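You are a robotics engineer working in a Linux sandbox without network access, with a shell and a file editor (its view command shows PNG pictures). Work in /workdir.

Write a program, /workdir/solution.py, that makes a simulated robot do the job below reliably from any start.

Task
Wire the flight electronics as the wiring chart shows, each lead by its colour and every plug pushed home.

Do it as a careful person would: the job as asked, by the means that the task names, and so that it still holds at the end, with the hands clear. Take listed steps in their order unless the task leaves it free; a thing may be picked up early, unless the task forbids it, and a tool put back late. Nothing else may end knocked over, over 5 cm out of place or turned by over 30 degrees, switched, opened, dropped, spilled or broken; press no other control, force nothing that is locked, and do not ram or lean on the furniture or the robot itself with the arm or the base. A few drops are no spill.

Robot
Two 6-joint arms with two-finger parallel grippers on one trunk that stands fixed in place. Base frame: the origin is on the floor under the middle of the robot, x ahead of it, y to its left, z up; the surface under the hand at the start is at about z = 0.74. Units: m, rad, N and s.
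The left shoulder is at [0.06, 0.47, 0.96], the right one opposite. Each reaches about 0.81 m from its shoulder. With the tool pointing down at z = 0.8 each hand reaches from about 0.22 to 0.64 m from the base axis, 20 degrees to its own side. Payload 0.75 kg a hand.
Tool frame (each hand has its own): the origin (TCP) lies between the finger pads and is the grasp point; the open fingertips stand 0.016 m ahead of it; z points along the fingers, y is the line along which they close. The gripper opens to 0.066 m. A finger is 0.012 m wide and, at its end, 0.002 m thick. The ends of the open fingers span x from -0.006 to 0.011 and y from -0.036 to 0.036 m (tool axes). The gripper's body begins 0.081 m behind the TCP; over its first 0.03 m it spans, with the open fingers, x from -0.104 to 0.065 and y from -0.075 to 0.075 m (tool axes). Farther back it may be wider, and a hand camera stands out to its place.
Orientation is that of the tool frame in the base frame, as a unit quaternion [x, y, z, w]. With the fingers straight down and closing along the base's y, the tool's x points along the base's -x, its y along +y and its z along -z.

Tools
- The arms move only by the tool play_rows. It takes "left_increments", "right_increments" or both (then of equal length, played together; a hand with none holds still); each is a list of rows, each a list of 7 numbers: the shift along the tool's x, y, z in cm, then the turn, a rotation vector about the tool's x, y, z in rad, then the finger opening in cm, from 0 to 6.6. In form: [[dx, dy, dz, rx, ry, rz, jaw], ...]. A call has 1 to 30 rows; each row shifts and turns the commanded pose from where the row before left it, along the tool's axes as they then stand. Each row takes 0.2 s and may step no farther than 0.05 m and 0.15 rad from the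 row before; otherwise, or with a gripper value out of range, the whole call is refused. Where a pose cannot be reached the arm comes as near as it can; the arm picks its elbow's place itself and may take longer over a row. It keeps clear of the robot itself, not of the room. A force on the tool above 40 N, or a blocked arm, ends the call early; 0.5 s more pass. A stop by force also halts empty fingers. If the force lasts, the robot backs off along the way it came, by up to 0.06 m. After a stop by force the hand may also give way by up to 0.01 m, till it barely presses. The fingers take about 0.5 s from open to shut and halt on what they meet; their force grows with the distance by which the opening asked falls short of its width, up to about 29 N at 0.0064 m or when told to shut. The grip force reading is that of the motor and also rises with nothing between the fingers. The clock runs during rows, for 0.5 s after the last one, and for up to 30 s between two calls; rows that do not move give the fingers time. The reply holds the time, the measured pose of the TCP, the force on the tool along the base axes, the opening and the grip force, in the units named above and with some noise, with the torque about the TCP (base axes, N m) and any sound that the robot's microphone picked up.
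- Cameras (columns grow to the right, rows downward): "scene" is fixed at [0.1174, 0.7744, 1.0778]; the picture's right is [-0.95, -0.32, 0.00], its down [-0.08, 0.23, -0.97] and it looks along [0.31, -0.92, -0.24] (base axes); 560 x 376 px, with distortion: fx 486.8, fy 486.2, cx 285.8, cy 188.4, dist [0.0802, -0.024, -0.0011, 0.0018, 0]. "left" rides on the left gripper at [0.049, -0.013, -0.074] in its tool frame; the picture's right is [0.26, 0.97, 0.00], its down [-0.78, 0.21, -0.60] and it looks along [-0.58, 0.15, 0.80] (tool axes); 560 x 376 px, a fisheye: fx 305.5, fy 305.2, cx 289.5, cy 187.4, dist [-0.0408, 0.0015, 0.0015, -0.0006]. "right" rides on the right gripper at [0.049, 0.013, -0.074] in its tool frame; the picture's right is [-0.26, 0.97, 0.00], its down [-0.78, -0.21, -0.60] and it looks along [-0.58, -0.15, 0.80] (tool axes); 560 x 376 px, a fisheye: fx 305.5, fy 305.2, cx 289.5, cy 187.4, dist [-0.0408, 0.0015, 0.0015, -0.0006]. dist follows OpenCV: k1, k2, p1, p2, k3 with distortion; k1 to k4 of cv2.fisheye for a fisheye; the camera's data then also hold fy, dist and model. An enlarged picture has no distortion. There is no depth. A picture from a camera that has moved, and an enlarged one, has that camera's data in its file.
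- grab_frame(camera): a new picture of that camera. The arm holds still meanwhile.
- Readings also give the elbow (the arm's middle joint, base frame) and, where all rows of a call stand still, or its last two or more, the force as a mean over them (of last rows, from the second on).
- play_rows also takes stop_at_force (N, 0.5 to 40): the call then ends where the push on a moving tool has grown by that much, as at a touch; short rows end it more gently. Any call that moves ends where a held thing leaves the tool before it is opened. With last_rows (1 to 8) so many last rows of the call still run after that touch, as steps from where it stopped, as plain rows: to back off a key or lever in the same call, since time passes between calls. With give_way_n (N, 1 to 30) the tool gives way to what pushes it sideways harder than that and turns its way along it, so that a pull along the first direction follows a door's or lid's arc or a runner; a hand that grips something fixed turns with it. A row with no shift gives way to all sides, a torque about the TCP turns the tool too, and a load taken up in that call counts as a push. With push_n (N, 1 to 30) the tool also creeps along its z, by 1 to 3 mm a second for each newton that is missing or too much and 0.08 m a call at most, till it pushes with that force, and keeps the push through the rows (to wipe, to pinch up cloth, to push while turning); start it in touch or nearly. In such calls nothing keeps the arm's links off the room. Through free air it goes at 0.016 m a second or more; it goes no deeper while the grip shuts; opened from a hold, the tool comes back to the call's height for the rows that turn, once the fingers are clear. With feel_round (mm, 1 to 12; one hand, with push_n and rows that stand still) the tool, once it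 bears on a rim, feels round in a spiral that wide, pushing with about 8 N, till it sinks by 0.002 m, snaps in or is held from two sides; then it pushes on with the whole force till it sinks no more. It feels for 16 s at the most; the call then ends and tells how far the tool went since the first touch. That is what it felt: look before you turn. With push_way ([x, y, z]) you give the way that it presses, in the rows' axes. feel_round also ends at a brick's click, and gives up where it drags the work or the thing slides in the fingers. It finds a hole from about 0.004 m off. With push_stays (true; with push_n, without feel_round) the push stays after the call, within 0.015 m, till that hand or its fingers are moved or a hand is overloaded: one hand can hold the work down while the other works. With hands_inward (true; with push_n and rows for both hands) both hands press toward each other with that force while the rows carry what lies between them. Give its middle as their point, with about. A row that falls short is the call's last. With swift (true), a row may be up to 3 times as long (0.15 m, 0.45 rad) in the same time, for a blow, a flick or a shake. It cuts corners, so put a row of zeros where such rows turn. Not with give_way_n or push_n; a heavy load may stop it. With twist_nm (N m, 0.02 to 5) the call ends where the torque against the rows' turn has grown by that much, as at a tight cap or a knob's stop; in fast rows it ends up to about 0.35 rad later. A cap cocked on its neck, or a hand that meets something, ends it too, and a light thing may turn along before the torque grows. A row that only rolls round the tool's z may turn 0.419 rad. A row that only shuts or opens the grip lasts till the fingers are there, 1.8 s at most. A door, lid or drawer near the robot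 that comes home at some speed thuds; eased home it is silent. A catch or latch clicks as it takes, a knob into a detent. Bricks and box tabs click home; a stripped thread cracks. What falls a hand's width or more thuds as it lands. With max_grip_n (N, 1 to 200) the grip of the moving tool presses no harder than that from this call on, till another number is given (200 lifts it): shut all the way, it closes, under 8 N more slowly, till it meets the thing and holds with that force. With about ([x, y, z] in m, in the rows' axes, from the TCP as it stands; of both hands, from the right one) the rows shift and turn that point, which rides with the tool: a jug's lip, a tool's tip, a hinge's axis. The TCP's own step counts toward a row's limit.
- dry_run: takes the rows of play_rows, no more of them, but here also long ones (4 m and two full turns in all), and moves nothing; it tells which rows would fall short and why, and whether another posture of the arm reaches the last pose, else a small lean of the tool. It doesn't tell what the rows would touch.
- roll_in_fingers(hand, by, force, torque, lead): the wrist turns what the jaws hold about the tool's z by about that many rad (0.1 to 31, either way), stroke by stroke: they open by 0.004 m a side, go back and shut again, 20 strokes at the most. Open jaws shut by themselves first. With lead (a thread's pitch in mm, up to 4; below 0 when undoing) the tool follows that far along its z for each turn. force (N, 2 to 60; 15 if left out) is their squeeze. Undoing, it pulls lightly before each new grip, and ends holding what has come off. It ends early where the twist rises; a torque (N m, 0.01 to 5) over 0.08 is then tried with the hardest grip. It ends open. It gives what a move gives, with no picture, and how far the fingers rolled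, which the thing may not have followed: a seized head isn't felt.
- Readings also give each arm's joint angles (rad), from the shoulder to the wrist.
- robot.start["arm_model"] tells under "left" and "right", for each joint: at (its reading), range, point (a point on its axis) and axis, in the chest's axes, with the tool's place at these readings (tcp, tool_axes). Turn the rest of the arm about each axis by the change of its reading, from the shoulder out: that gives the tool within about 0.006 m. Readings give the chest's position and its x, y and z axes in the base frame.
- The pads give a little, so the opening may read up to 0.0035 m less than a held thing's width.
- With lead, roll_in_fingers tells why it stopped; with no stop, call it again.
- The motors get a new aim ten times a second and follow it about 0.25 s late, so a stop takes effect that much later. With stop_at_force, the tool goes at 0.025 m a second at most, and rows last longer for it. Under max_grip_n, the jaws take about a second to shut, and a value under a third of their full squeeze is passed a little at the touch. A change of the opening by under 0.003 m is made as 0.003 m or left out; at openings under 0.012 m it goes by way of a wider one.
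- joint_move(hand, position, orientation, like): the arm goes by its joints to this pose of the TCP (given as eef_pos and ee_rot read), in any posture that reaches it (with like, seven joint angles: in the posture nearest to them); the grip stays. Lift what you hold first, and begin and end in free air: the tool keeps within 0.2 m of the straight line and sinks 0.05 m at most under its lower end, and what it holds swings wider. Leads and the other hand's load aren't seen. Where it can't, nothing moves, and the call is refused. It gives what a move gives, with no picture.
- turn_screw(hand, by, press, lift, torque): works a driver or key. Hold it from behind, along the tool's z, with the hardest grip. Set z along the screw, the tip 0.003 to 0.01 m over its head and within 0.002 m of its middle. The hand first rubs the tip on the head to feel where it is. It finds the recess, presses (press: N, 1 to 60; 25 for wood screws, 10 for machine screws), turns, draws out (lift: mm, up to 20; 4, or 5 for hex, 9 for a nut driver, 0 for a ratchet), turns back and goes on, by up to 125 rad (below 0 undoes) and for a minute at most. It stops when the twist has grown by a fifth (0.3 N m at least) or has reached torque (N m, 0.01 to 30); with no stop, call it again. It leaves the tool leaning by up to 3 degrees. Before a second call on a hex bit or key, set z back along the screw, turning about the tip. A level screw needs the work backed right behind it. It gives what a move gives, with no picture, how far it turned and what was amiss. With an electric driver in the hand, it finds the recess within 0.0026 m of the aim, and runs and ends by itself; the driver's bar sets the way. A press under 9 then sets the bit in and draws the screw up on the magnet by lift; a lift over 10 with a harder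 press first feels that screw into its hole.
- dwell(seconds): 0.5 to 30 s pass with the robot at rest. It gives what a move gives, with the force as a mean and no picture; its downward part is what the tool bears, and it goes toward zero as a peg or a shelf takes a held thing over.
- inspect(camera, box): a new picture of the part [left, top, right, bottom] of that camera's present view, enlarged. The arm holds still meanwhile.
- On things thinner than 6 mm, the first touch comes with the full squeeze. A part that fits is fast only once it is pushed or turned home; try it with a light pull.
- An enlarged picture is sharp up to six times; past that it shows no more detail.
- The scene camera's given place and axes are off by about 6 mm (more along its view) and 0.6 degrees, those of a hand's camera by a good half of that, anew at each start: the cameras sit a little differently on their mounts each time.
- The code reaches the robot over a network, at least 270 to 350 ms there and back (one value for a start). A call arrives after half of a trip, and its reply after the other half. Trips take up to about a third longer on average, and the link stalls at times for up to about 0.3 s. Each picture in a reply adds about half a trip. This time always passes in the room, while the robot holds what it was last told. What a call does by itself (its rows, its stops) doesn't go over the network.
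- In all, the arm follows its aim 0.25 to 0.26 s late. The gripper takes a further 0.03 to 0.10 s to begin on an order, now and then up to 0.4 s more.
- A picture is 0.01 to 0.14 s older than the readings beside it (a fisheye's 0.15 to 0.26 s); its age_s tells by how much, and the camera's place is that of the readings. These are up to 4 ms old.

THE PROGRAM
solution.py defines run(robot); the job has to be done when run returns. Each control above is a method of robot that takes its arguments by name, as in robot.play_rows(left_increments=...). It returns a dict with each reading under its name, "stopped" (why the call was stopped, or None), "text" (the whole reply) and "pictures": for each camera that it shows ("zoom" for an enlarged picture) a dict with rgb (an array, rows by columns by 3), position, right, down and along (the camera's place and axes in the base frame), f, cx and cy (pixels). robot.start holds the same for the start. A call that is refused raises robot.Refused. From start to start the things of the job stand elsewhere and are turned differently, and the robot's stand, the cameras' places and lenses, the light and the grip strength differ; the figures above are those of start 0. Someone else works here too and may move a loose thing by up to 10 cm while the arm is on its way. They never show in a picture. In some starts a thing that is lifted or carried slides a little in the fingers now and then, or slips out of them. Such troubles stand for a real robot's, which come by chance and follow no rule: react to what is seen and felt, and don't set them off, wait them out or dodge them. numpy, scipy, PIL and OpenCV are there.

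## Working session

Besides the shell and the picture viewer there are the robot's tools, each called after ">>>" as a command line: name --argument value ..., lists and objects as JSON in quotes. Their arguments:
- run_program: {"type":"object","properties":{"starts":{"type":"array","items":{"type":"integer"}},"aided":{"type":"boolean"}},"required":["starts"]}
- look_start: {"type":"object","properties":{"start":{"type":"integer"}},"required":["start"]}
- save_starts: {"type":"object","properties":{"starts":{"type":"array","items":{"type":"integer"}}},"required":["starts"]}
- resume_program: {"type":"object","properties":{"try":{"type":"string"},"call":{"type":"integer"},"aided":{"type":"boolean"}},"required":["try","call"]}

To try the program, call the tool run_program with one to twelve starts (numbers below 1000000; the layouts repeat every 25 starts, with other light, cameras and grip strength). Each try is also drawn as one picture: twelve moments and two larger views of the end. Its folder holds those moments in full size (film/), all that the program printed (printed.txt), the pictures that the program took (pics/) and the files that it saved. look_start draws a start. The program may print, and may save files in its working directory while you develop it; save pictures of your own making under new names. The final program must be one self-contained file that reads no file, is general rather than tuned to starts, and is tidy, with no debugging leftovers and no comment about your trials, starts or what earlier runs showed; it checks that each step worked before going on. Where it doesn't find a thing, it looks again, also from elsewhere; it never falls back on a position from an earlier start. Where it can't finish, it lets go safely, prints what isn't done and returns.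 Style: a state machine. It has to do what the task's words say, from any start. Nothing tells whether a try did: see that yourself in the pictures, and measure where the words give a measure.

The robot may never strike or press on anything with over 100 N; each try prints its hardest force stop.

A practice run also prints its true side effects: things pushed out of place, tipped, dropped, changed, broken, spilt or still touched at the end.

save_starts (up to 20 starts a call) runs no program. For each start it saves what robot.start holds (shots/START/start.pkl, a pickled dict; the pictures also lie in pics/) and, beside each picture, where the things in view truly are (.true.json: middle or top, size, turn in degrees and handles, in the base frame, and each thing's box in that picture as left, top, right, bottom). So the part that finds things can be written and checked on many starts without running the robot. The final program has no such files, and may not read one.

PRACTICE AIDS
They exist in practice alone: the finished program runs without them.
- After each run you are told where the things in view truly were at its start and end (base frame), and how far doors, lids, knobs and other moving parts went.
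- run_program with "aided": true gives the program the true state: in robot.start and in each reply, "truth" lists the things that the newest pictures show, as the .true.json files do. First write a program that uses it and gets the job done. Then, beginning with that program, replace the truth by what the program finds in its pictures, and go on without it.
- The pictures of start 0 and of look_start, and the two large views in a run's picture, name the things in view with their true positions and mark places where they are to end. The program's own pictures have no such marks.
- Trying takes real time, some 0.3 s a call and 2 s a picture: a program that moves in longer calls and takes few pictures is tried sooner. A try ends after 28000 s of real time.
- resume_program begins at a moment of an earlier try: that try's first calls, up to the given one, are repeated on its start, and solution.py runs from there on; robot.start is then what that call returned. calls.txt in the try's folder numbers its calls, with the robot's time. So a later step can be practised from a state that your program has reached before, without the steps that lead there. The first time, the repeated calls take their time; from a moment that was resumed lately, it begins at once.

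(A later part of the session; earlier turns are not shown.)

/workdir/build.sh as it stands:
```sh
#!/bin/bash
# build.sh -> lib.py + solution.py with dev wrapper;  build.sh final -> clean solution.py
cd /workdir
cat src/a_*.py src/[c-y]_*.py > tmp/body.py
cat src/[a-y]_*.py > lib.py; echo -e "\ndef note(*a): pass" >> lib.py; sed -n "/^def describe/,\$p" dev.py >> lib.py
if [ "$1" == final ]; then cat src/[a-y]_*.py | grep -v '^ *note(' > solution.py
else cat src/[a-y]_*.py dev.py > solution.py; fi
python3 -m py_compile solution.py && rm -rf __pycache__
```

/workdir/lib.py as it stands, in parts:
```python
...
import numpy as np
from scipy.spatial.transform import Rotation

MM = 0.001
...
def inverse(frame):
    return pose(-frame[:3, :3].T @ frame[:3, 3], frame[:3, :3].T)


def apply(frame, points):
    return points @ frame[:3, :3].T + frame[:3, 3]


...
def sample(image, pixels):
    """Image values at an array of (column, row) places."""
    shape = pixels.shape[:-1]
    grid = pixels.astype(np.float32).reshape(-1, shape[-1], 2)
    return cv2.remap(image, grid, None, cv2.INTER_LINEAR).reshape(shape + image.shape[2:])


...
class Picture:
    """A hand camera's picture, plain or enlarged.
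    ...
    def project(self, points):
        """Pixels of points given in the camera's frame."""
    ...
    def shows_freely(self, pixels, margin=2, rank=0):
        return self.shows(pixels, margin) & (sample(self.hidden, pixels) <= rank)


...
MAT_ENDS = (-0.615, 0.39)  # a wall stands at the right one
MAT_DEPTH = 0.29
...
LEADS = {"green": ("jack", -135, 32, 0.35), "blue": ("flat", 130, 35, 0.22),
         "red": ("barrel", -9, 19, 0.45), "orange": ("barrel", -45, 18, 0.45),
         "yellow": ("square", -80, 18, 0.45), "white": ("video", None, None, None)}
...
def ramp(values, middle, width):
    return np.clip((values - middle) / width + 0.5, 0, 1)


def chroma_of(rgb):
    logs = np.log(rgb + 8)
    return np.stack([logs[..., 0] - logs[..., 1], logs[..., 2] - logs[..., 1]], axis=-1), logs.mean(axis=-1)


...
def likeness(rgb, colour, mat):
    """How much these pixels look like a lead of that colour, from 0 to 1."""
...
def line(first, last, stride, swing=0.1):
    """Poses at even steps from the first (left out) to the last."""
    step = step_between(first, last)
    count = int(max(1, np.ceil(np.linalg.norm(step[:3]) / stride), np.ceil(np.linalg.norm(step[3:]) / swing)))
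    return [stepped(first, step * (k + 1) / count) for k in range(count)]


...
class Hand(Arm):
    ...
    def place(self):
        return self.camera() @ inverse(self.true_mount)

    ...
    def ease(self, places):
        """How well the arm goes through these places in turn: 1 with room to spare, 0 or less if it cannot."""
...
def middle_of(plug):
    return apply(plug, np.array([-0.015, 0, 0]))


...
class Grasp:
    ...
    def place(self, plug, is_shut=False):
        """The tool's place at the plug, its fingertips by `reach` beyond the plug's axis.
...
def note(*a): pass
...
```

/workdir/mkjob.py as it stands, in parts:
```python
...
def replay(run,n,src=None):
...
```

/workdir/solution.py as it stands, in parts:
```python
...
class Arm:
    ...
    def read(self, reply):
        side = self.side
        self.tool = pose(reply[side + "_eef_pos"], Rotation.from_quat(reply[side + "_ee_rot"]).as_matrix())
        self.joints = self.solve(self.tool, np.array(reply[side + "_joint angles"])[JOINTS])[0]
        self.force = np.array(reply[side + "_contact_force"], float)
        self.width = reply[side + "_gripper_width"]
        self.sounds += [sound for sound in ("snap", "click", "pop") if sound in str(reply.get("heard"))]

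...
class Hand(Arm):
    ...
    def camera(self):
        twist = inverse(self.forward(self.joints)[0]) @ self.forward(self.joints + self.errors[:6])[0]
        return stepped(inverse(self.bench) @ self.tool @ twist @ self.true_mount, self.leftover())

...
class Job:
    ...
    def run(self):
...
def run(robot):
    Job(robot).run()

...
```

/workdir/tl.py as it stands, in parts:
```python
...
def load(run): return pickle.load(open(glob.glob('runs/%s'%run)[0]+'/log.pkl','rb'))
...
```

```bash
cd /workdir && ls runs/028_start7; cat mkjob.py; cat src/f_hand.py; cat src/e_arm.py | sed -n 1,132p
```

```text
calls.txt
film
film.png
log.pkl
pics
printed.txt
solution.py
trace.txt
# rebuild a Job by replaying a log through lib (no robot):  job=replay(run,n)
import pickle,glob,sys
import numpy as np
def replay(run,n,src=None):
    d=glob.glob('/workdir/runs/%s*'%run)[0]
    s,L=pickle.load(open(d+'/log.pkl','rb'))
    G={'__name__':'sol'}; exec(compile(open(src or d+'/solution.py').read(),'solution.py','exec'),G)
    class Stop(Exception): pass
    class R:
        Refused=KeyError; start=s; i=0
        def __getattr__(r,name):
            def f(**k):
                if r.i>=n: raise Stop()
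                assert L[r.i][0]==name,(r.i,name); r.i+=1; return L[r.i-1][2]
            return f
    job=G['Job'](R())
    try: job.run()
    except Stop: pass
    return job,G,L
# ---------------------------------------------------------------------------------------------
# The hands: fingers and camera, and where they truly are at the bench.
# ---------------------------------------------------------------------------------------------

FINGERTIP = np.array([7.5, 0, 16]) * MM  # the corner of the fingers' ends that is nearest the camera
PAD_MIDDLE = 2.5 * MM
PAD_GIVE = 1.5 * MM                      # by this much a held plug reads narrower than it is

# Sections through a finger in the tool frame: z, least and greatest x, least and greatest y beyond the opening.
FINGER = np.array([[16, -2.5, 7.5, 0, 2], [-10, -7, 15, 2.6, 12], [-35, -11, 21, 5, 28], [-81, -19, 30, 10, 42]]) * MM
GRIPPER_BODY = np.array([[x, y, z] for x in (-104, -20, 65) for y in (-75, 0, 75) for z in (-81, -111)]) * MM

LONGEST_WIND_UP = 0.066                  # by which the command may lead the tool round the waist

# How far the readings may be off, and over how long a way such an error lasts: first each joint's angle and the
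# bench's place, then what is left over in the camera's pose.
ERROR_SIZES = np.r_[np.array([0.7, 0.5, 0.7, 3.5, 1.8, 2.5]) * DEG, [4 * MM] * 3, [2 * MM] * 3, [0.6 * DEG] * 3]
ERROR_SPANS = np.repeat([150.0, 0.1], [9, 6])


def finger_corners(opening, side, sections=FINGER):
    return np.array([[x, side * (opening / 2 + out), z] for z, front, back, inner, outer in sections
                     for x in (front, back) for out in (inner, outer)])


def mount_by_fingertips(picture, mount, opening):
    """Moves the camera's place on the gripper to where the fingertips show it. Returns it and the match."""
    cell, margin = 0.2 * MM, 65
    outline = np.array([[-14.5, 2.6], [-9.7, 0], [0, 0], [0, 1.2], [-1.8, 7]]) * MM
    points, inward = along_outline(outline, 0.3 * MM, closed=False)
    low, size = outline.min(axis=0), np.ceil(np.ptp(outline, axis=0) / cell).astype(int) + 1
    x, y = np.meshgrid(*[first + np.arange(-margin, count + margin) * cell for first, count in zip(low, size)],
                       indexing="ij")
    normal, pull, match = np.zeros((3, 3)), np.zeros(3), 1.0
    for side in (-1, 1):
        tip = FINGERTIP + side * (opening - 0.9 * MM) / 2 * EY
        pixels = picture.project(apply(inverse(mount), tip + np.stack([x, side * y, 0 * x], axis=-1)))
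        scores = edge_matches(sample(picture.grey, pixels), picture.shows(pixels), (points - low) / cell, -inward, size)
        ray = unit(tip + np.r_[(highest(scores) - margin) * cell * [1, side], 0] - mount[:3, 3])
        across = np.eye(3) - np.outer(ray, ray)
        normal, pull, match = normal + across, pull + across @ tip, min(match, scores.max())
    return pose(np.linalg.solve(normal, pull), mount[:3, :3]), match


class Hand(Arm):
    """An arm that tracks, by the labels in its pictures, how far its readings are off.

    A `place` is a true pose of the tool in the bench frame.
    """

    def __init__(self, robot, side):
        super().__init__(robot, side)
        self.read(robot.dwell(seconds=1.0))
        self.lens = Picture(robot.grab_frame(camera=side)["pictures"][side])
        self.mount = self.true_mount = inverse(self.tool) @ self.lens.read
        self.mounts, self.tint = [], mat_tint(self.lens)
        self.calibrate(self.lens)
        self.set_bench(None)
        self.is_parked = False

    def calibrate(self, picture):
        mount = self.mount
        for _ in range(2):
            mount, match = mount_by_fingertips(picture, mount, self.width)
        if match > 0.75:
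            self.mounts.append(mount[:3, 3])
            self.true_mount = pose(np.median(self.mounts, axis=0), mount[:3, :3])

    def set_bench(self, bench):
        self.bench, self.last_seen_from = bench, self.tool
        self.errors, self.covariance = np.zeros(len(ERROR_SIZES)), np.diag(ERROR_SIZES ** 2)

    def leftover(self):
        return self.errors[9:] + np.r_[self.errors[6:9], 0, 0, 0]

    def camera(self):
        twist = inverse(self.forward(self.joints)[0]) @ self.forward(self.joints + self.errors[:6])[0]
        return stepped(inverse(self.bench) @ self.tool @ twist @ self.true_mount, self.leftover())

    def place(self):
        return self.camera() @ inverse(self.true_mount)

    def in_base(self, place):
        return self.bench @ stepped(place @ self.true_mount, -self.leftover()) @ inverse(self.true_mount)

    def reading_at(self, place):
        joints = self.solve(self.in_base(place), self.home_joints(place))[0]
        return self.in_base(place) @ inverse(self.forward(joints)[0]) @ self.forward(joints - self.errors[:6])[0]

    def move(self, *places, stride):
        self.is_parked = False
        self.go(*map(self.reading_at, places), stride=stride)

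    def shift(self, *steps):
        """Shifts the command, without any turn, by each (vector in the bench's axes, rows)."""
        aims = [self.aim]
        for vector, rows in steps:
            step = np.r_[self.bench[:3, :3] @ vector / rows, 0, 0, 0]
            for _ in range(rows):
                aims.append(stepped(aims[-1], step))
        self.play(aims[1:] + aims[-1:] * SETTLING_ROWS)

    def press(self, rest, force, point):
        """Commands beyond the pose `rest` so that the soft joints push this point of the tool toward the units.

        The waist is softest. Where it would have to wind up too far, the socket bears a side load.
        """
        tool, slopes = self.forward(self.joints)
        slopes = slopes[:3] + np.cross(slopes[3:].T, tool[:3, :3] @ point).T
        ahead, aside = self.bench[:3, :2].T @ slopes
        most = LONGEST_WIND_UP * STIFFNESS[0] / np.linalg.norm(slopes[:, 0])
        side_load = (np.clip(force * ahead[0], -most, most) - force * ahead[0]) / aside[0]
        joints = self.solve(rest, self.aim_joints)[0] + (force * ahead + side_load * aside) / STIFFNESS
        self.play(line(self.aim, self.forward(joints)[0], 0.01))

    def relax(self):
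        self.play(line(self.aim, self.forward(self.joints - self.sag)[0], 0.04, 0.12))

    def photograph(self, points=None):
        """A plain picture, or an enlarged one that holds these points of the tool frame."""
        if points is None:
            picture = Picture(self.robot.grab_frame(camera=self.side)["pictures"][self.side])
        else:
            pixels = self.lens.project(apply(inverse(self.true_mount), np.asarray(points)))
            half = np.clip(np.ptp(pixels, axis=0).max() / 2 + 8, 60, 140)
            middle = np.clip((pixels.min(axis=0) + pixels.max(axis=0)) / 2, half, self.lens.size - half)
            box = np.round(np.r_[middle - half, middle + half]).astype(int).tolist()
            picture = Picture(self.robot.inspect(camera=self.side, box=box)["pictures"]["zoom"])
        self.read_from(picture)
        picture.mat = mat_colour(picture, self.tint)
        for side in (-1, 1):
            for upper in (1, 2, 3):
                corners = finger_corners(self.width, side, FINGER[upper - 1:upper + 1])
                picture.hide(apply(inverse(self.true_mount), corners), rank=1 + int(side * self.mount[1, 3] > 0))
        return picture

    def read_from(self, picture):
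        self.tool = picture.read @ inverse(self.mount)
        self.joints = self.solve(self.tool, self.joints)[0]

    def grow_doubt(self):
        """Allows for the way gone. Returns the covariance of the camera's pose and its slopes by the errors."""
        travel = step_between(self.last_seen_from, self.tool)
        kept = np.exp(-(np.linalg.norm(travel[:3]) + 0.3 * np.linalg.norm(travel[3:]) + 0.002) / ERROR_SPANS)
        self.errors, self.last_seen_from = kept * self.errors, self.tool
        self.covariance = np.outer(kept, kept) * self.covariance + np.diag((1 - kept ** 2) * ERROR_SIZES ** 2)
        tool, slopes = self.forward(self.joints + self.errors[:6])
        slopes[:3] += np.cross(slopes[3:].T, tool[:3, :3] @ self.true_mount[:3, 3]).T
        slopes = np.hstack([np.kron(np.eye(2), self.bench[:3, :3].T) @ slopes, np.eye(6, 3), np.eye(6)])
        return slopes @ self.covariance @ slopes.T, slopes

    def orient(self, picture):
        """Corrects the hand's place by the labels in its newest picture. Returns their fix."""
        doubt, guess = self.grow_doubt()[0], self.camera()
        variances = np.diag(doubt)
        reach = 4 * np.sqrt(variances[:3].max() + variances[3:].max() * (guess[0, 3] ** 2 + guess[2, 3] ** 2))
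        fix = locate(picture, guess, doubt, np.clip(reach, 0.004, 0.03))
        if fix.is_sound:
            self.adopt(fix)
        note("fix", self.side[0], "%.1f" % (1000 * reach), step_between(guess, self.camera()), "%.2f %.2f" % (fix.support, fix.quality), self.errors[:6] / DEG)
        picture.camera, picture.doubt = self.camera(), fix.covariance if fix.is_sound else doubt
        return fix

    def adopt(self, fix):
        """Shares out among the errors what lies between the camera's supposed pose and this fix."""
        doubt, slopes = self.grow_doubt()
        gain = self.covariance @ slopes.T @ np.linalg.inv(doubt)
        for _ in range(4):
            self.errors = self.errors + gain @ step_between(self.camera(), fix.camera)
        self.covariance = self.covariance - gain @ (doubt - fix.covariance - spread(0.1 * MM, 0.03 * DEG)) @ gain.T

    def ease(self, places):
        """How well the arm goes through these places in turn: 1 with room to spare, 0 or less if it cannot."""
        angles, ease = self.solve(self.in_base(places[0]), self.home_joints(places[0]))[0], 1.0
        for place in places:
            angles, miss = self.solve(self.in_base(place), angles)
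            joints = angles - self.errors[:6]
            room = np.minimum(joints - self.limits[:, 0], self.limits[:, 1] - joints)
            ease = min(ease, 1 - miss / (0.3 * MM), (joints[2] - 0.3) / 0.25, (joints[4] - 0.12) / 0.2,
                       (room[1] - 0.035) / 0.2, (room[[0, 3, 4, 5]].min() - 0.12) / 0.2)
            if ease < -0.3:
                break
        return ease

    def home_joints(self, place):
        """A posture with the elbow up and the wrist bent down, facing this place."""
        facing = heading(apply(self.bench, place[:3, 3]) - self.pivots[0])
        waist = self.zero[0] + wrapped(facing - heading(self.zero_tool[:3, 3] - self.pivots[0])) * self.axes[0, 2]
        return np.array([waist, 0.4, 1.3, 0, 1.2, self.zero[5] + waist - self.zero[0]])


# ---------------------------------------------------------------------------------------------
# The arms.
# ---------------------------------------------------------------------------------------------

JOINTS = [0, 1, 3, 4, 5, 6]
STIFFNESS = np.array([65, 250, 280, 70, 140, 12])  # N m per rad
PLAY = np.array([3, 28, 17, 5, 5, 5]) * 0.001      # rad of command that friction swallows on a reversal
SAG = np.array([0, 7, 0, 5, -3, -3]) * 0.001       # reading less command, in the middle of that play
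LEAST_BEND = 0.13                                  # rad, of the elbow
SETTLING_ROWS = 3
OPEN = 0.066


def tool_axes(yaw, pitch):
    """Fingers down, leaning forward by the pitch, closing across the heading."""
    return turn(yaw * EZ) @ turn(-pitch * EY) @ np.diag([-1.0, 1.0, -1.0])


def line(first, last, stride, swing=0.1):
    """Poses at even steps from the first (left out) to the last."""
    step = step_between(first, last)
    count = int(max(1, np.ceil(np.linalg.norm(step[:3]) / stride), np.ceil(np.linalg.norm(step[3:]) / swing)))
    return [stepped(first, step * (k + 1) / count) for k in range(count)]


class Halted(Exception):
    """A move ended early: on force, at the end of the arm's reach or because the held plug left the fingers."""


class Arm:
    """One arm. Its joints have play, so it keeps apart what it told and what it reads."""

    def __init__(self, robot, side):
        self.robot, self.side = robot, side
        start = robot.start
        model = start["arm_model"][side]
        chest = pose(start["chest position"], square(np.transpose(start["chest axes"])))
        self.zero = np.array(model["at"])[JOINTS]
        self.limits = np.array(model["range"])[JOINTS]
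        self.limits[2, 0] = LEAST_BEND
        self.pivots = apply(chest, np.array(model["point"])[JOINTS])
        self.axes = unit(np.array(model["axis"])[JOINTS] @ chest[:3, :3].T)
        self.zero_tool = chest @ pose(model["tcp"], square(np.transpose(model["tool_axes"])))
        self.sounds = []
        self.read(start)
        self.aim, self.aim_joints, self.sag = self.tool, self.joints, SAG.copy()
        self.jaw = OPEN

    def forward(self, joints):
        """The tool's pose at these joint angles, and its slopes."""
        frame, axes, pivots = np.eye(4), [], []
        for angle, axis, pivot in zip(joints - self.zero, self.axes, self.pivots):
            axes.append(frame[:3, :3] @ axis)
            pivots.append(apply(frame, pivot))
            swing = turn(angle * axis)
            frame = frame @ pose(pivot - swing @ pivot, swing)
        tool = frame @ self.zero_tool
        return tool, np.vstack([np.cross(axes, tool[:3, 3] - pivots).T, np.transpose(axes)])

    def solve(self, target, joints):
        """The joint angles near these that come closest to a pose, and the distance left."""
        weights, (low, high) = np.array([1, 1, 1, 0.2, 0.2, 0.2]), self.limits.T
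        for _ in range(60):
            tool, slopes = self.forward(joints)
            miss = step_between(tool, target) * weights
            slopes = slopes * weights[:, None]
            pull = slopes.T @ miss
            slopes[:, (joints <= low) & (pull < 0) | (joints >= high) & (pull > 0)] = 0
            change = np.linalg.solve(slopes.T @ slopes + (1e-6 + 0.1 * np.linalg.norm(miss)) * np.eye(6), slopes.T @ miss)
            if np.abs(change).max() < 1e-5:
                break
            joints = np.clip(joints + change * min(1, 0.3 / np.abs(change).max()), low, high)
        return joints, np.linalg.norm(miss)

    def read(self, reply):
        side = self.side
        self.tool = pose(reply[side + "_eef_pos"], Rotation.from_quat(reply[side + "_ee_rot"]).as_matrix())
        self.joints = self.solve(self.tool, np.array(reply[side + "_joint angles"])[JOINTS])[0]
        self.force = np.array(reply[side + "_contact_force"], float)
        self.width = reply[side + "_gripper_width"]
        self.sounds += [sound for sound in ("snap", "click", "pop") if sound in str(reply.get("heard"))]

    def play(self, aims):
        """Sends the commanded pose through these poses."""
        rows = []
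        for before, aim in zip([self.aim] + aims, aims):
            step = inverse(before) @ aim
            row = np.r_[100 * step[:3, 3], turn_of(step[:3, :3])]
            rows.append([*(row * (np.abs(row).max() > 1e-7)).tolist(), 100 * min(self.jaw, OPEN)])
        offsets = self.joints - self.aim_joints
        reply = self.robot.play_rows(**{self.side + "_increments": rows})
        self.read(reply)
        if reply["stopped"]:
            self.aim, self.aim_joints, self.sag = self.tool, self.joints, SAG.copy()
            raise Halted(reply["stopped"])
        if "out of reach" in reply["text"]:
            self.aim_joints = self.joints - offsets
            self.aim = self.forward(self.aim_joints)[0]
            raise Halted("out of reach")
        self.aim, self.aim_joints = aims[-1], self.solve(aims[-1], self.joints)[0]

    def follow(self, path):
        """Moves the tool, as it is read, through these poses, taking up the joints' play."""
        joints, offsets, aims = self.joints, self.joints - self.aim_joints, []
        marks, sense = joints, np.zeros(6)
        for target in path:
            joints = self.solve(target, joints)[0]
            moved = np.abs(joints - marks) > 0.0006
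            sense = np.where(moved, np.sign(joints - marks), sense)
            marks = np.where(moved, joints, marks)
            offsets = np.where(sense == 0, offsets, self.sag - sense * PLAY / 2)
            aim = self.forward(joints - offsets)[0]
            aims += line(aims[-1] if aims else self.aim, aim, 0.048, 0.14)
        before, aims = self.joints, aims + aims[-1:] * SETTLING_ROWS
        for first in range(0, len(aims), 30):
            self.play(aims[first:first + 30])
        offsets = self.joints - self.aim_joints
        shown = np.where((self.joints - before) * sense > 0.002, offsets + sense * PLAY / 2,
                         np.clip(self.sag, offsets - PLAY / 2, offsets + PLAY / 2))
        self.sag = self.sag + 0.6 * (shown - self.sag)

    def go(self, *targets, stride=0.03):
        path = []
        for target in targets:
            path += line(path[-1] if path else self.tool, target, stride)
        self.follow(path)

    def grip(self, opening):
        self.jaw = opening
        self.play([self.aim] * 2)
```

```bash
cd /workdir && diff runs/028_start7/solution.py tmp/solution_027.py | head -40; sed -i "s#d=glob.glob('/workdir/runs/%s\*'%run)\[0\]#d=sorted(glob.glob('/workdir/runs/%s*'%run),key=len)[0]#" mkjob.py; cat > t_loop0.py <<'E'
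# collect the loop pictures of run 028 with their camera poses -> tmp/loops028.pkl
import pickle,numpy as np,cv2,glob
out={}
for st in (1,7,2,10,22,12,18,23):
    d='runs/028_start%d'%st
    s,L=pickle.load(open(d+'/log.pkl','rb'))
    G={'__name__':'sol'}; exec(compile(open(d+'/solution.py').read(),'solution.py','exec'),G)
    pics=[]
    ph=G['Hand'].photograph
    def photo(h,points=None):
        p=ph(h,points)
        if h.bench is not None: p.camera=h.camera()
        pics.append(p); return p
    G['Hand'].photograph=photo
    class R:
        Refused=KeyError; start=s; i=0
        def __getattr__(r,name):
            def f(**k):
                assert L[r.i][0]==name,(r.i,name); r.i+=1; return L[r.i-1][2]
            return f
    job=G['Job'](R()); job.run()
    out[st]=dict(pics=[dict(p.__dict__) for p in pics],loose={l.colour:l.loose for l in job.leads},bench=job.hand.bench)
    print(st,len(pics),job.hand.bench[:3,3].round(3),[np.round(p.camera[:3,3],2).tolist() for p in pics[-5:]])
pickle.dump(out,open('tmp/loops028.pkl','wb'))
E
python3 t_loop0.py
```

```text
2166,2180d2165
< 
< def choose(self):
<     for y in (-0.4,-0.24,-0.06,0.04,0.17):
<         point=np.array([-0.265,y,0]); hand=self.hands['right' if y<0 else 'left']
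<         place=viewing_place(hand,point,[])
<         if place is None: continue
<         place=shifted(place,0.03*EZ)
<         self.use(hand); self.travel(place)
<         p=hand.photograph(apply(inverse(hand.place()),point+np.array([[0,.12,0],[0,-.12,0],[0.08,0,0],[-0.08,0,0]])))
<         note('LOOP',y)
<     return self.finish
< Job.choose=choose
< import builtins
< def print(*a,**k):
<     if 'file' in k: builtins.print(*a,**k)
1 13 [ 0.6 -0.   0.7] [[-0.36, -0.38, 0.22], [-0.36, -0.22, 0.21], [-0.36, -0.04, 0.21], [-0.38, 0.01, 0.21], [-0.38, 0.14, 0.22]]
7 13 [ 0.6 -0.   0.7] [[-0.37, -0.37, 0.22], [-0.37, -0.21, 0.21], [-0.37, -0.03, 0.21], [-0.36, 0.01, 0.21], [-0.36, 0.14, 0.22]]
2 13 [ 0.6 -0.   0.7] [[-0.37, -0.37, 0.22], [-0.37, -0.21, 0.21], [-0.37, -0.03, 0.21], [-0.38, 0.0, 0.21], [-0.38, 0.14, 0.21]]
10 13 [ 0.5 -0.   0.7] [[-0.36, -0.38, 0.22], [-0.36, -0.22, 0.21], [-0.37, -0.04, 0.21], [-0.36, 0.01, 0.21], [-0.36, 0.14, 0.22]]
22 13 [ 0.6 -0.   0.7] [[-0.37, -0.38, 0.22], [-0.37, -0.22, 0.21], [-0.37, -0.04, 0.21], [-0.36, 0.01, 0.21], [-0.36, 0.15, 0.22]]
12 13 [ 0.6 -0.   0.7] [[-0.36, -0.37, 0.22], [-0.36, -0.21, 0.21], [-0.37, -0.03, 0.21], [-0.37, 0.01, 0.21], [-0.37, 0.14, 0.22]]
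18 13 [ 0.6 -0.   0.7] [[-0.37, -0.37, 0.22], [-0.37, -0.21, 0.21], [-0.37, -0.03, 0.21], [-0.36, 0.02, 0.21], [-0.36, 0.15, 0.22]]
23 13 [ 0.6 -0.   0.7] [[-0.37, -0.37, 0.22], [-0.37, -0.21, 0.21], [-0.37, -0.03, 0.21], [-0.36, 0.02, 0.21], [-0.36, 0.14, 0.22]]
```

```bash
cd /workdir && cat > t_loop1.py <<'E'
import pickle,numpy as np,cv2
from lib import *
D=pickle.load(open('tmp/loops028.pkl','rb'))
def pic(d):
    p=Picture.__new__(Picture); p.__dict__.update(d); return p
T=[]
cell=0.0012
x,y=np.meshgrid(np.arange(0,-0.46,-cell),np.arange(0.39,-0.63,-cell),indexing='ij')
for st in (1,7,10,22):
    out=np.zeros(x.shape+(3,),np.float32); best=np.full(x.shape,9.)
    for d in D[st]['pics'][-5:]:
        p=pic(d); px=p.project(apply(inverse(p.camera),np.stack([x,y,0*x+0.003],-1)))
        s=p.shows_freely(px); dist=np.abs(y-p.camera[1,3]); m=s&(dist<best)
        out[m]=sample(p.rgb,px)[m]; best[m]=dist[m]
    T.append(out[...,::-1].astype(np.uint8))
cv2.imwrite('tmp/a.png',np.vstack([np.hstack(T[:2]),np.hstack(T[2:])]))
E
python3 t_loop1.py
```

```text
(no output)
```

View /workdir/tmp/a.png

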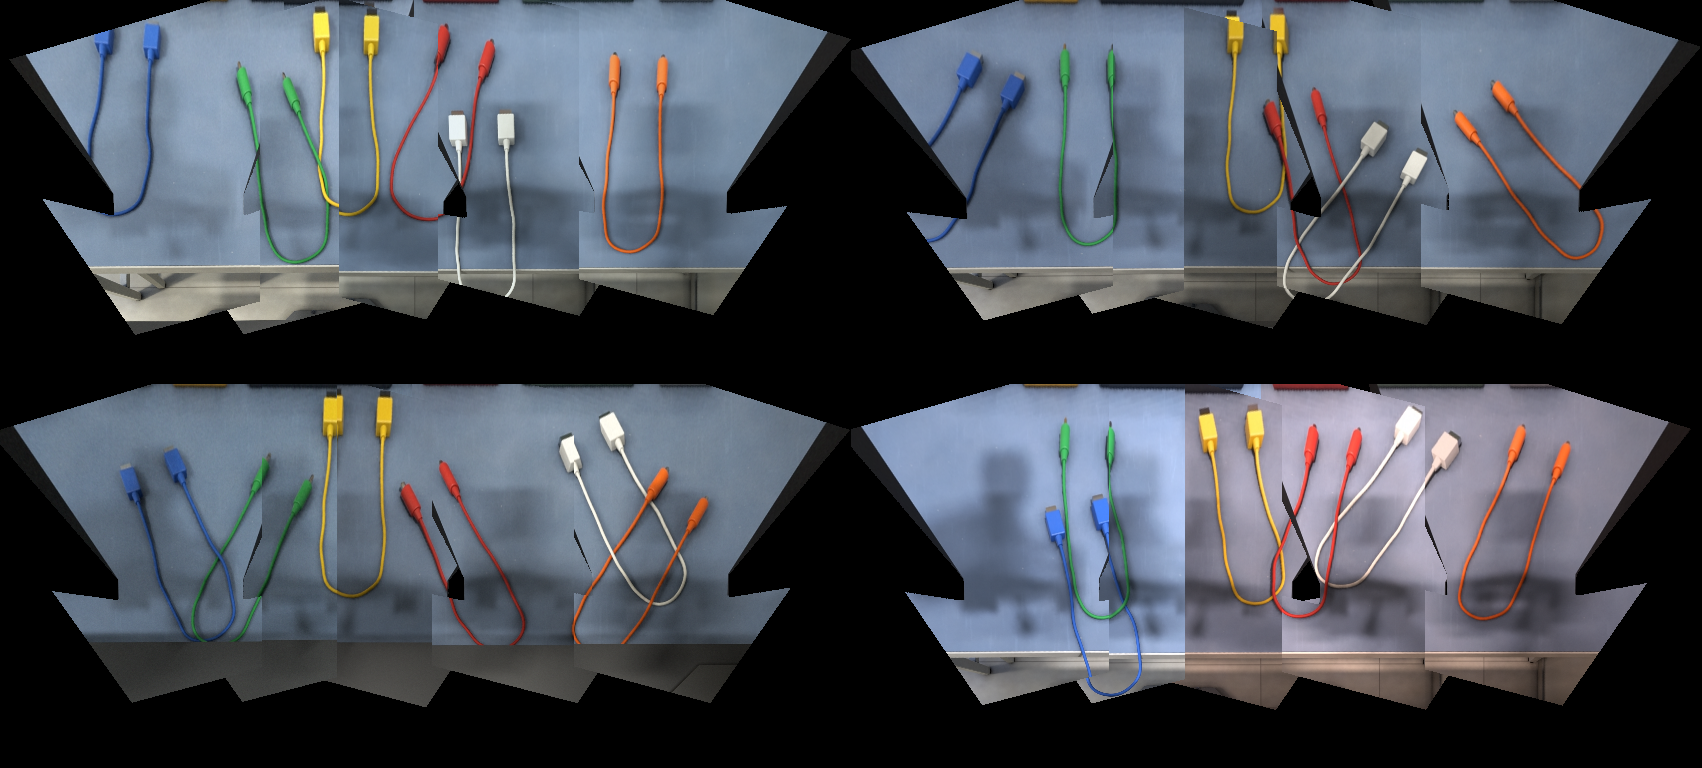

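```bash
cd /workdir && cp -r src src_029 && git mv src/h_order.py src/i_order.py 2>/dev/null || mv src/h_order.py src/i_order.py; grep -n "'h'\|h_" ed.py | head -3; cat ed.py | head -20; grep -n "MAT_ENDS\|MAT_DEPTH" src/c_bench.py
cat > src/h_cords.py <<'E'
# ---------------------------------------------------------------------------------------------
# Cords: how they run over the mat, and how they are twisted round each other.
# ---------------------------------------------------------------------------------------------

CELLS = np.stack(np.meshgrid(np.arange(-0.41, 0, MM), np.arange(*MAT_ENDS, MM), 3 * MM, indexing="ij"), axis=-1)[:, :, 0]
SHORTEST_COURSE = 0.28  # a traced lead that is shorter than this has been cut short


def map_cords(pictures):
    """For each colour, how much each cell looks like that lead in the picture taken most nearly above it.

    Under None it tells which cells may hide a cord.
    """
    maps = {colour: np.zeros(CELLS.shape[:2], np.float32) for colour in LEADS}
    nearest, is_dark = np.full(CELLS.shape[:2], np.inf), np.ones(CELLS.shape[:2], bool)
    for picture in pictures:
        pixels = picture.project(apply(inverse(picture.camera), CELLS))
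        rgb, away = sample(picture.rgb, pixels), np.abs(CELLS[..., 1] - picture.camera[1, 3])
        better = picture.shows_freely(pixels) & (away < nearest)
        nearest[better], is_dark[better] = away[better], rgb.max(axis=2)[better] < 40
        for colour in LEADS:
            maps[colour][better] = likeness(rgb[better], colour, picture.mat)
        # Beyond the mat, its rim and the floor are pale too; a white cord stands out as a bright line across them.
        level = chroma_of(rgb)[1].astype(np.float32)
        lines = cv2.morphologyEx(level, cv2.MORPH_TOPHAT, np.ones((1, 45), np.uint8))
        beyond = better & (CELLS[..., 0] < -MAT_DEPTH)
        maps["white"][beyond] *= ramp(lines, 0.12, 0.1)[beyond]
    maps[None] = np.maximum(is_dark | (CELLS[..., 0] < -MAT_DEPTH), np.max(list(maps.values()), axis=0))
    return maps


def cell_of(points):
    return np.clip(np.round((points[..., :2] - CELLS[0, 0, :2]) / MM), 0, np.array(CELLS.shape[:2]) - 1).astype(int)


def cheapest_way(costs, first, last):
    """The cheapest chain of neighbouring cells between two cells."""
    index = np.arange(costs.size).reshape(costs.shape)
    sides = [(index[:, :-1], index[:, 1:], 1), (index[:-1], index[1:], 1),
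             (index[:-1, :-1], index[1:, 1:], 1.41), (index[:-1, 1:], index[1:, :-1], 1.41)]
    starts, ends, lengths = np.hstack([[one.ravel(), other.ravel(), np.full(one.size, length)]
                                       for one, other, length in sides])
    starts, ends = starts.astype(int), ends.astype(int)
    graph = csr_matrix(((costs.flat[starts] + costs.flat[ends]) * lengths, (starts, ends)), (costs.size, costs.size))
    onward = dijkstra(graph, directed=False, indices=index[tuple(last)], return_predecessors=True)[1]
    way = [index[tuple(first)]]
    while onward[way[-1]] >= 0:
        way.append(onward[way[-1]])
    return np.transpose(np.unravel_index(way, costs.shape))


def trace_cord(maps, colour, plugs):
    """Points along a lead from its left plug to its right one, or None if it cannot be followed."""
    own = cv2.GaussianBlur(maps[colour], (0, 0), 1.0)
    costs = 1 / (0.03 + 0.12 * maps[None] + own ** 2)
    cells = cheapest_way(costs, *(cell_of(middle_of(plug)) for plug in plugs))
    is_own = own[tuple(cells.T)] > 0.5
    cells = cells[is_own.argmax():len(cells) - is_own[::-1].argmax()]
    course = gaussian_filter1d(CELLS[tuple(cells.T)][:, :2], 2, axis=0, mode="nearest")[::3]
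    length = np.linalg.norm(np.diff(course, axis=0), axis=1).sum()
    note("course", colour, "%.0f %.2f" % (1000 * length, is_own.mean()))
    return course if length > SHORTEST_COURSE and is_own.mean() > 0.5 else None


def crossings(first, second):
    """Where two lines of points cross: the segment of each, and whether the second passes to the first's left."""
    def sides(line, points):
        run, offset = np.diff(line, axis=0)[:, None], points - line[:-1, None]
        return run[..., 0] * offset[..., 1] > run[..., 1] * offset[..., 0]

    of_first, of_second = sides(first, second), sides(second, first).T
    one, other = np.nonzero((of_first[:, :-1] != of_first[:, 1:]) & (of_second[:-1] != of_second[1:]))
    return zip(one, other, of_first[one, other + 1])


def twist_between(maps, first, second):
    """The crossings of two leads summed by their sense: 0 if they come apart freely, 2 or -2 if they are hooked.

    Each lead is given as its colour and its course, drawn on to the units at both ends. There it counts as lying on
    top, since that is how its plug would be carried. Crossings that are not clear count toward no twist.
    """
    total = unclear = 0
    for one, other, is_leftward in crossings(first[1], second[1]):
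        point = (first[1][one] + first[1][one + 1]) / 2
        heights = []
        for (colour, course), at in ((first, one), (second, other)):
            if at in (0, len(course) - 2):
                heights.append(2 - 10 * course[at:at + 2, 0].min())
            else:
                heights.append(maps[colour][tuple(cell_of(np.linspace(course[at], course[at + 1], 4)).T)].mean())
        note("crossing", first[0], second[0], point * 1000, int(is_leftward), "%.2f %.2f" % tuple(heights))
        if abs(heights[0] - heights[1]) < 0.2 and max(heights) < 2:
            unclear += 1
        else:
            total += 1 if is_leftward == (heights[0] > heights[1]) else -1
    return int(np.sign(total)) * max(abs(total) - unclear, 0)


E
python3 - <<'E'
import re
s=open('/workdir/src/a_geom.py').read()
s=s.replace("from scipy.spatial.transform import Rotation","from scipy.ndimage import gaussian_filter1d\nfrom scipy.sparse import csr_matrix\nfrom scipy.sparse.csgraph import dijkstra\nfrom scipy.spatial.transform import Rotation")
open('/workdir/src/a_geom.py','w').write(s)
E
cp solution.py tmp/solution_keep.py; ./build.sh
cat > t_loop2.py <<'E'
import pickle,numpy as np,cv2,time,sys
import lib
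from lib import *
D=pickle.load(open('tmp/loops028.pkl','rb'))
def pic(d):
    p=Picture.__new__(Picture); p.__dict__.update(d); return p
COL=dict(green=(0,200,0),blue=(255,80,0),red=(0,0,255),yellow=(0,220,220),orange=(0,130,255),white=(255,255,255))
N=[]
lib.note=lambda *a:N.append(a)
T=[]
for st in map(int,sys.argv[1:]):
    t=time.time(); N.clear()
    maps=map_cords([pic(d) for d in D[st]['pics'][-5:]]); t1=time.time()-t
    im=np.clip(sum(maps[c][...,None]*np.array(COL[c])*0.6 for c in COL)+30*maps[None][...,None],0,255).astype(np.uint8)
    cs=[]
    for c,pl in D[st]['loose'].items():
        co=trace_cord(maps,c,pl) if len(pl)==2 else None
        if co is None: print(st,c,'none',len(pl)); continue
        co=np.vstack([[0,middle_of(pl[0])[1]],co,[0,middle_of(pl[1])[1]]]); cs.append((c,co))
        cv2.polylines(im,[cell_of(co)[:,::-1].astype(np.int32).copy()],False,(255,0,255),1)
    tw={a[0][0]+b[0][0]:twist_between(maps,a,b) for a,b in itertools.combinations(cs,2)}
    print(st,'%.1f %.1f'%(t1,time.time()-t),{k:v for k,v in tw.items() if v},[n[2] for n in N if n[0]=='course'])
    print('   ',[(n[1][0]+n[2][0],*np.round(n[3]).astype(int).tolist(),n[4],n[5]) for n in N if n[0]=='crossing'])
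    T.append(im[::-1,::-1][:,40:-40])
T+=[T[0]*0]*(len(T)%2)
cv2.imwrite('tmp/a.png',np.vstack([np.hstack(T[i:i+2]) for i in range(0,len(T),2)]))
E
python3 t_loop2.py 1 7 10 22 2 12 18 23
```

```text
def sub(fn,a,b):
    fn='/workdir/src/'+[f for f in __import__('os').listdir('/workdir/src') if f.startswith(fn)][0]
    s=open(fn).read(); assert s.count(a)==1,(fn,a[:60],s.count(a)); open(fn,'w').write(s.replace(a,b))
def between(fn,a,b,new):
    fn='/workdir/src/'+[f for f in __import__('os').listdir('/workdir/src') if f.startswith(fn)][0]
    s=open(fn).read(); assert s.count(a)==1,(a,s.count(a)); i=s.index(a); j=s.index(b,i+1) if b else len(s); open(fn,'w').write(s[:i]+new+s[j:])
9:MAT_ENDS = (-0.615, 0.39)  # a wall stands at the right one
10:MAT_DEPTH = 0.29
1 blue none 2
1 white none 1
1 0.5 1.4 {'gy': 2} ['444 0.96', '96 0.55', '455 0.92', '457 0.97', '450 1.00']
    [('gy', -237, -3, 0, '0.00 1.00'), ('gy', -195, 7, 1, '1.00 0.13')]
7 0.4 1.4 {'ry': 1} ['447 1.00', '313 0.77', '442 0.93', '449 0.90', '451 0.93', '400 0.94']
    [('ry', -192, -130, 1, '1.00 0.00'), ('rw', -291, -145, 0, '1.00 0.00'), ('rw', -327, -165, 1, '1.00 0.00'), ('rw', -308, -220, 0, '0.25 1.00'), ('rw', -221, -198, 1, '0.21 1.00')]
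10 red none 2
10 yellow none 1
10 orange none 2
10 white none 2
10 0.4 1.2 {'gb': 2} ['447 0.91', '446 0.98', '81 0.54', '120 0.50', '97 0.67']
    [('gb', -204, 127, 0, '0.25 1.00'), ('gb', -306, 148, 1, '1.00 0.00')]
22 yellow none 1
22 white none 1
22 0.4 1.1 {'gb': 1} ['445 1.00', '458 0.97', '449 0.99', '448 1.00']
    [('gb', -263, 63, 1, '1.00 0.25')]
2 blue none 2
2 yellow none 1
2 0.4 1.3 {} ['446 0.99', '68 0.40', '447 0.95', '450 1.00', '440 0.99']
    []
12 yellow none 1
12 0.4 1.4 {} ['448 0.98', '451 1.00', '452 0.89', '451 1.00', '450 1.00']
    []
18 yellow none 1
18 orange none 2
18 0.5 1.4 {} ['445 0.99', '438 0.87', '447 0.99', '83 0.56', '454 0.92']
    []
23 blue none 2
23 yellow none 1
23 white none 1
23 0.4 1.1 {} ['448 0.99', '270 0.75', '446 0.99', '446 0.96']
    []
```

View /workdir/tmp/a.png

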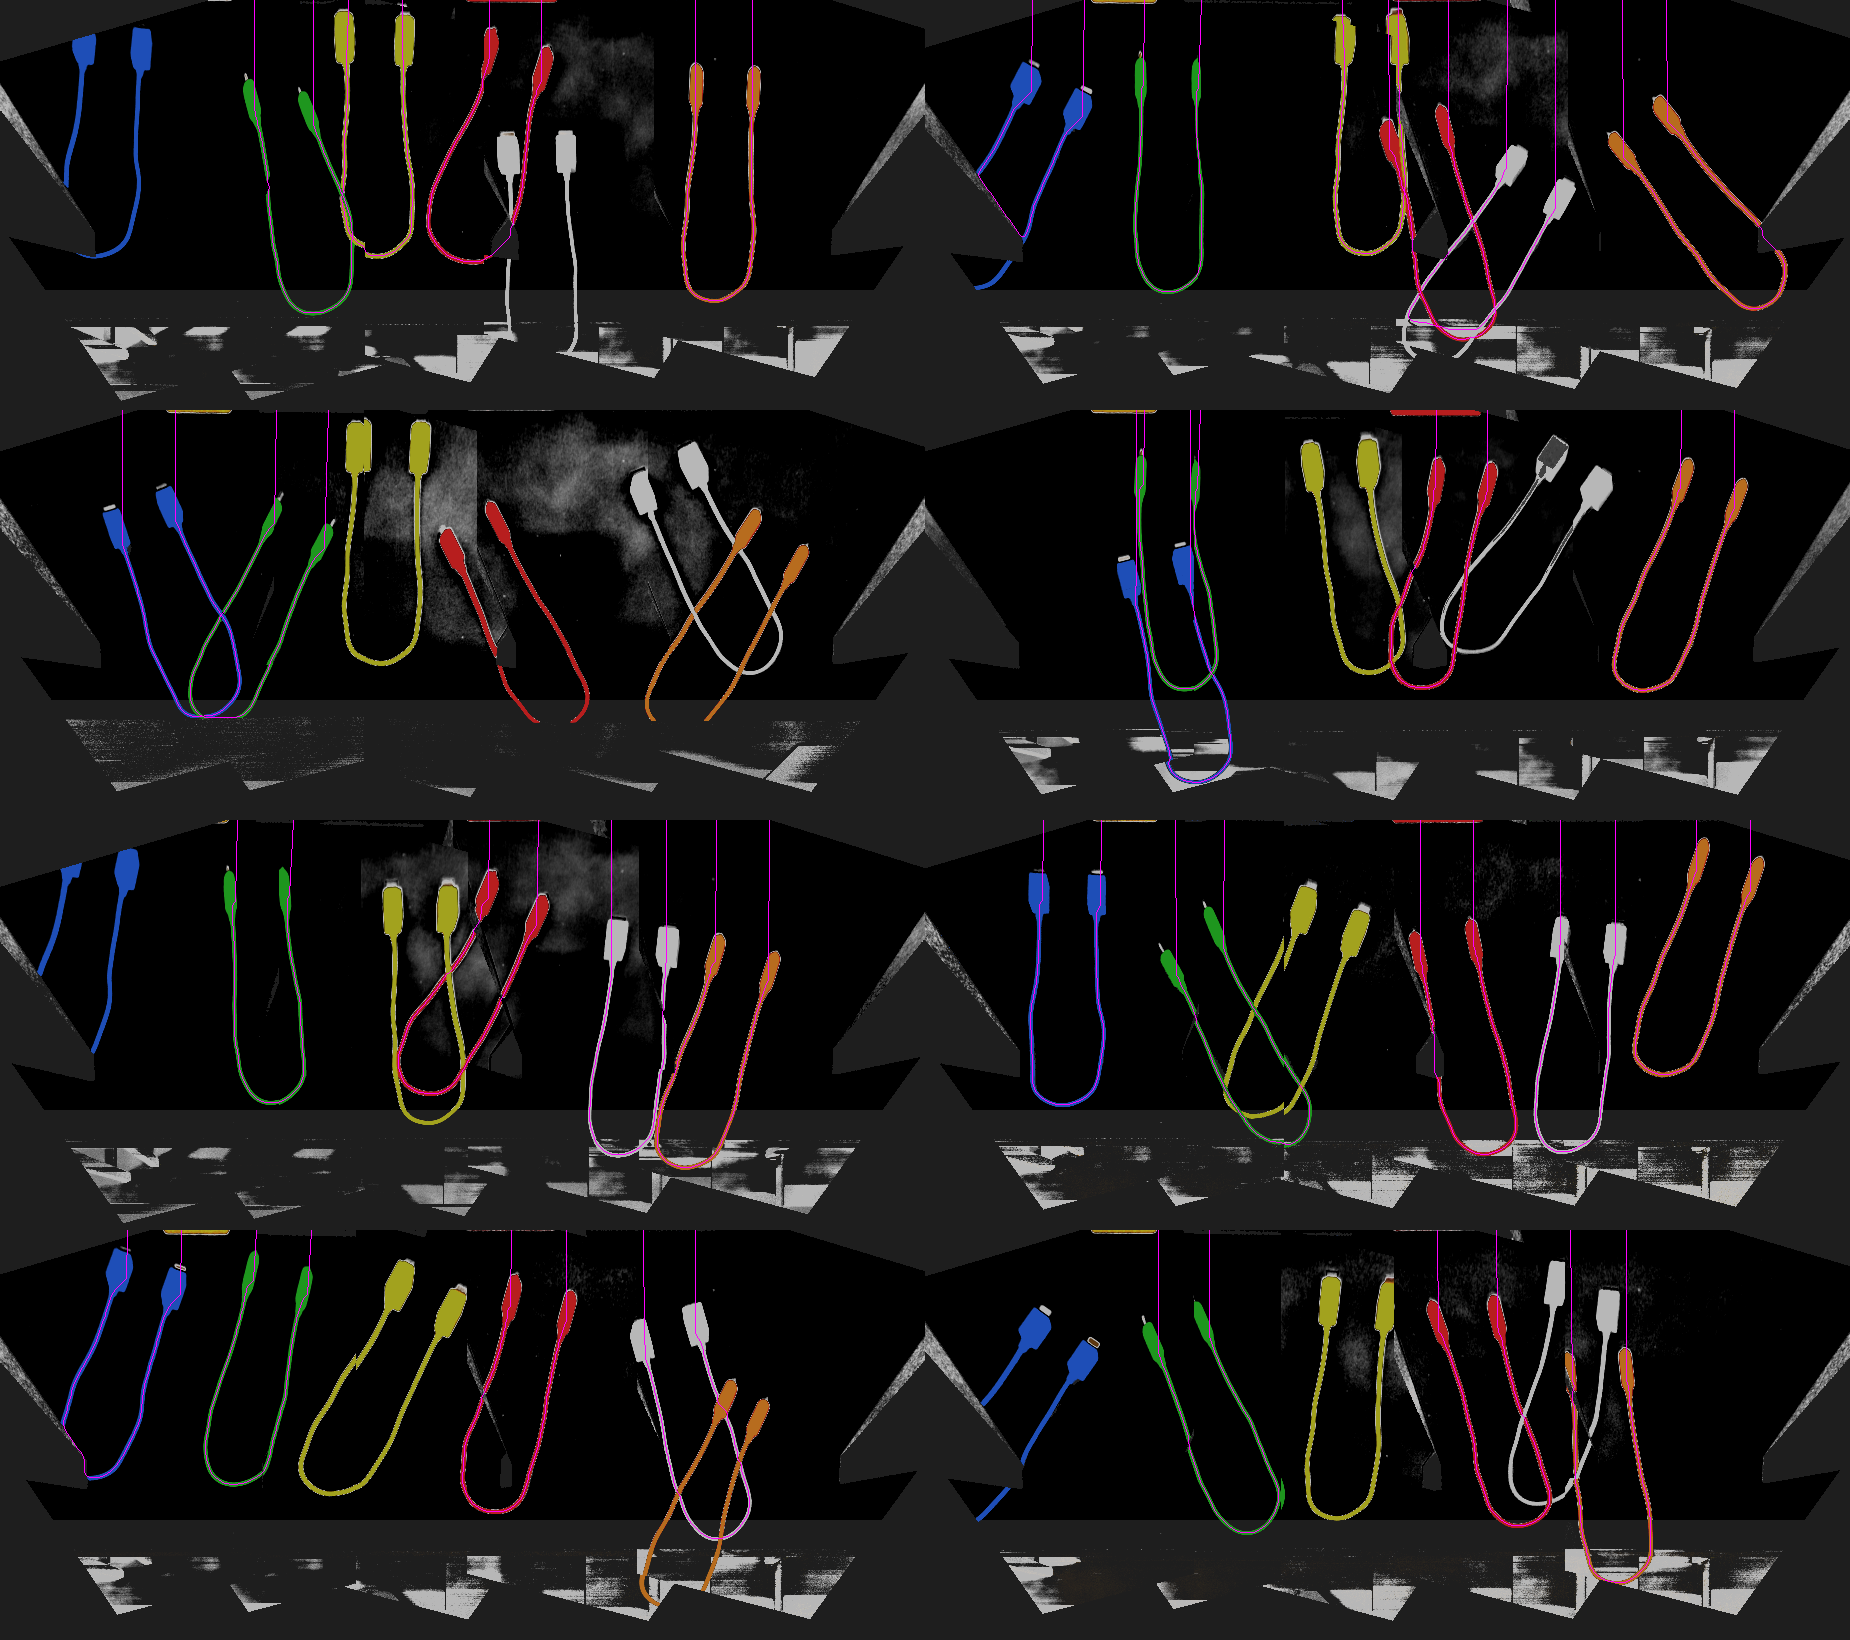

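```bash
cd /workdir && cat > t_view.py <<'E'
import numpy as np
from mkjob import replay
for run in ('029_start58','029_start50'):
    job,G,L=replay(run,16)
    pose,tool_axes,DEG,apply,inverse=[G[k] for k in 'pose tool_axes DEG apply inverse'.split()]
    for side,hand in job.hands.items():
      for pitch in (-25,-15):
        out=[]
        for y in np.arange(-0.52,0.36,0.08):
            axes=tool_axes(0,pitch*DEG); place=pose(np.array([-0.27,y,0.23])-axes@hand.true_mount[:3,3],axes)
            out.append('%.2f:%.1f%s'%(y,hand.ease([place]),'S'*G['strikes'](place,0.066,[])))
        print(run[-2:],side,pitch,' '.join(out))
    print(place[:3,3],hand.limits.round(2).tolist())
E
python3 t_view.py
```

```text
58 right -25 -0.52:1.0 -0.44:1.0 -0.36:1.0 -0.28:1.0 -0.20:1.0 -0.12:1.0 -0.04:1.0 0.04:1.0 0.12:-115.5 0.20:-278.7 0.28:-446.8
58 right -15 -0.52:1.0 -0.44:1.0 -0.36:1.0 -0.28:1.0 -0.20:1.0 -0.12:1.0 -0.04:1.0 0.04:1.0 0.12:-100.4 0.20:-264.8 0.28:-434.3
58 left -25 -0.52:-1097.4 -0.44:-889.0 -0.36:-693.8 -0.28:-511.8 -0.20:-339.1 -0.12:-172.3 -0.04:-7.9 0.04:1.0 0.12:1.0 0.20:1.0 0.28:1.0
58 left -15 -0.52:-1090.7 -0.44:-880.4 -0.36:-683.3 -0.28:-499.3 -0.20:-325.1 -0.12:-156.7 -0.04:0.4 0.04:1.0 0.12:1.0 0.20:1.0 0.28:1.0
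[-0.2  0.3  0.2] [[-3.05, 3.05], [-1.82, 1.22], [0.13, 3.11], [-3.05, 3.05], [-1.83, 2.2], [-3.05, 3.05]]
50 right -25 -0.52:1.0 -0.44:1.0 -0.36:1.0 -0.28:1.0 -0.20:1.0 -0.12:1.0 -0.04:1.0 0.04:1.0 0.12:-64.7 0.20:-234.5 0.28:-407.4
50 right -15 -0.52:1.0 -0.44:1.0 -0.36:1.0 -0.28:1.0 -0.20:1.0 -0.12:1.0 -0.04:1.0 0.04:1.0 0.12:-52.2 0.20:-222.9 0.28:-397.0
50 left -25 -0.52:-1070.0 -0.44:-858.5 -0.36:-659.9 -0.28:-474.1 -0.20:-296.9 -0.12:-124.4 -0.04:1.0 0.04:1.0 0.12:1.0 0.20:1.0 0.28:1.0
50 left -15 -0.52:-1064.8 -0.44:-851.9 -0.36:-652.0 -0.28:-464.8 -0.20:-286.4 -0.12:-113.0 -0.04:1.0 0.04:1.0 0.12:1.0 0.20:1.0 0.28:1.0
[-0.2  0.3  0.1] [[-3.05, 3.05], [-1.82, 1.22], [0.13, 3.11], [-3.05, 3.05], [-1.83, 2.2], [-3.05, 3.05]]
```

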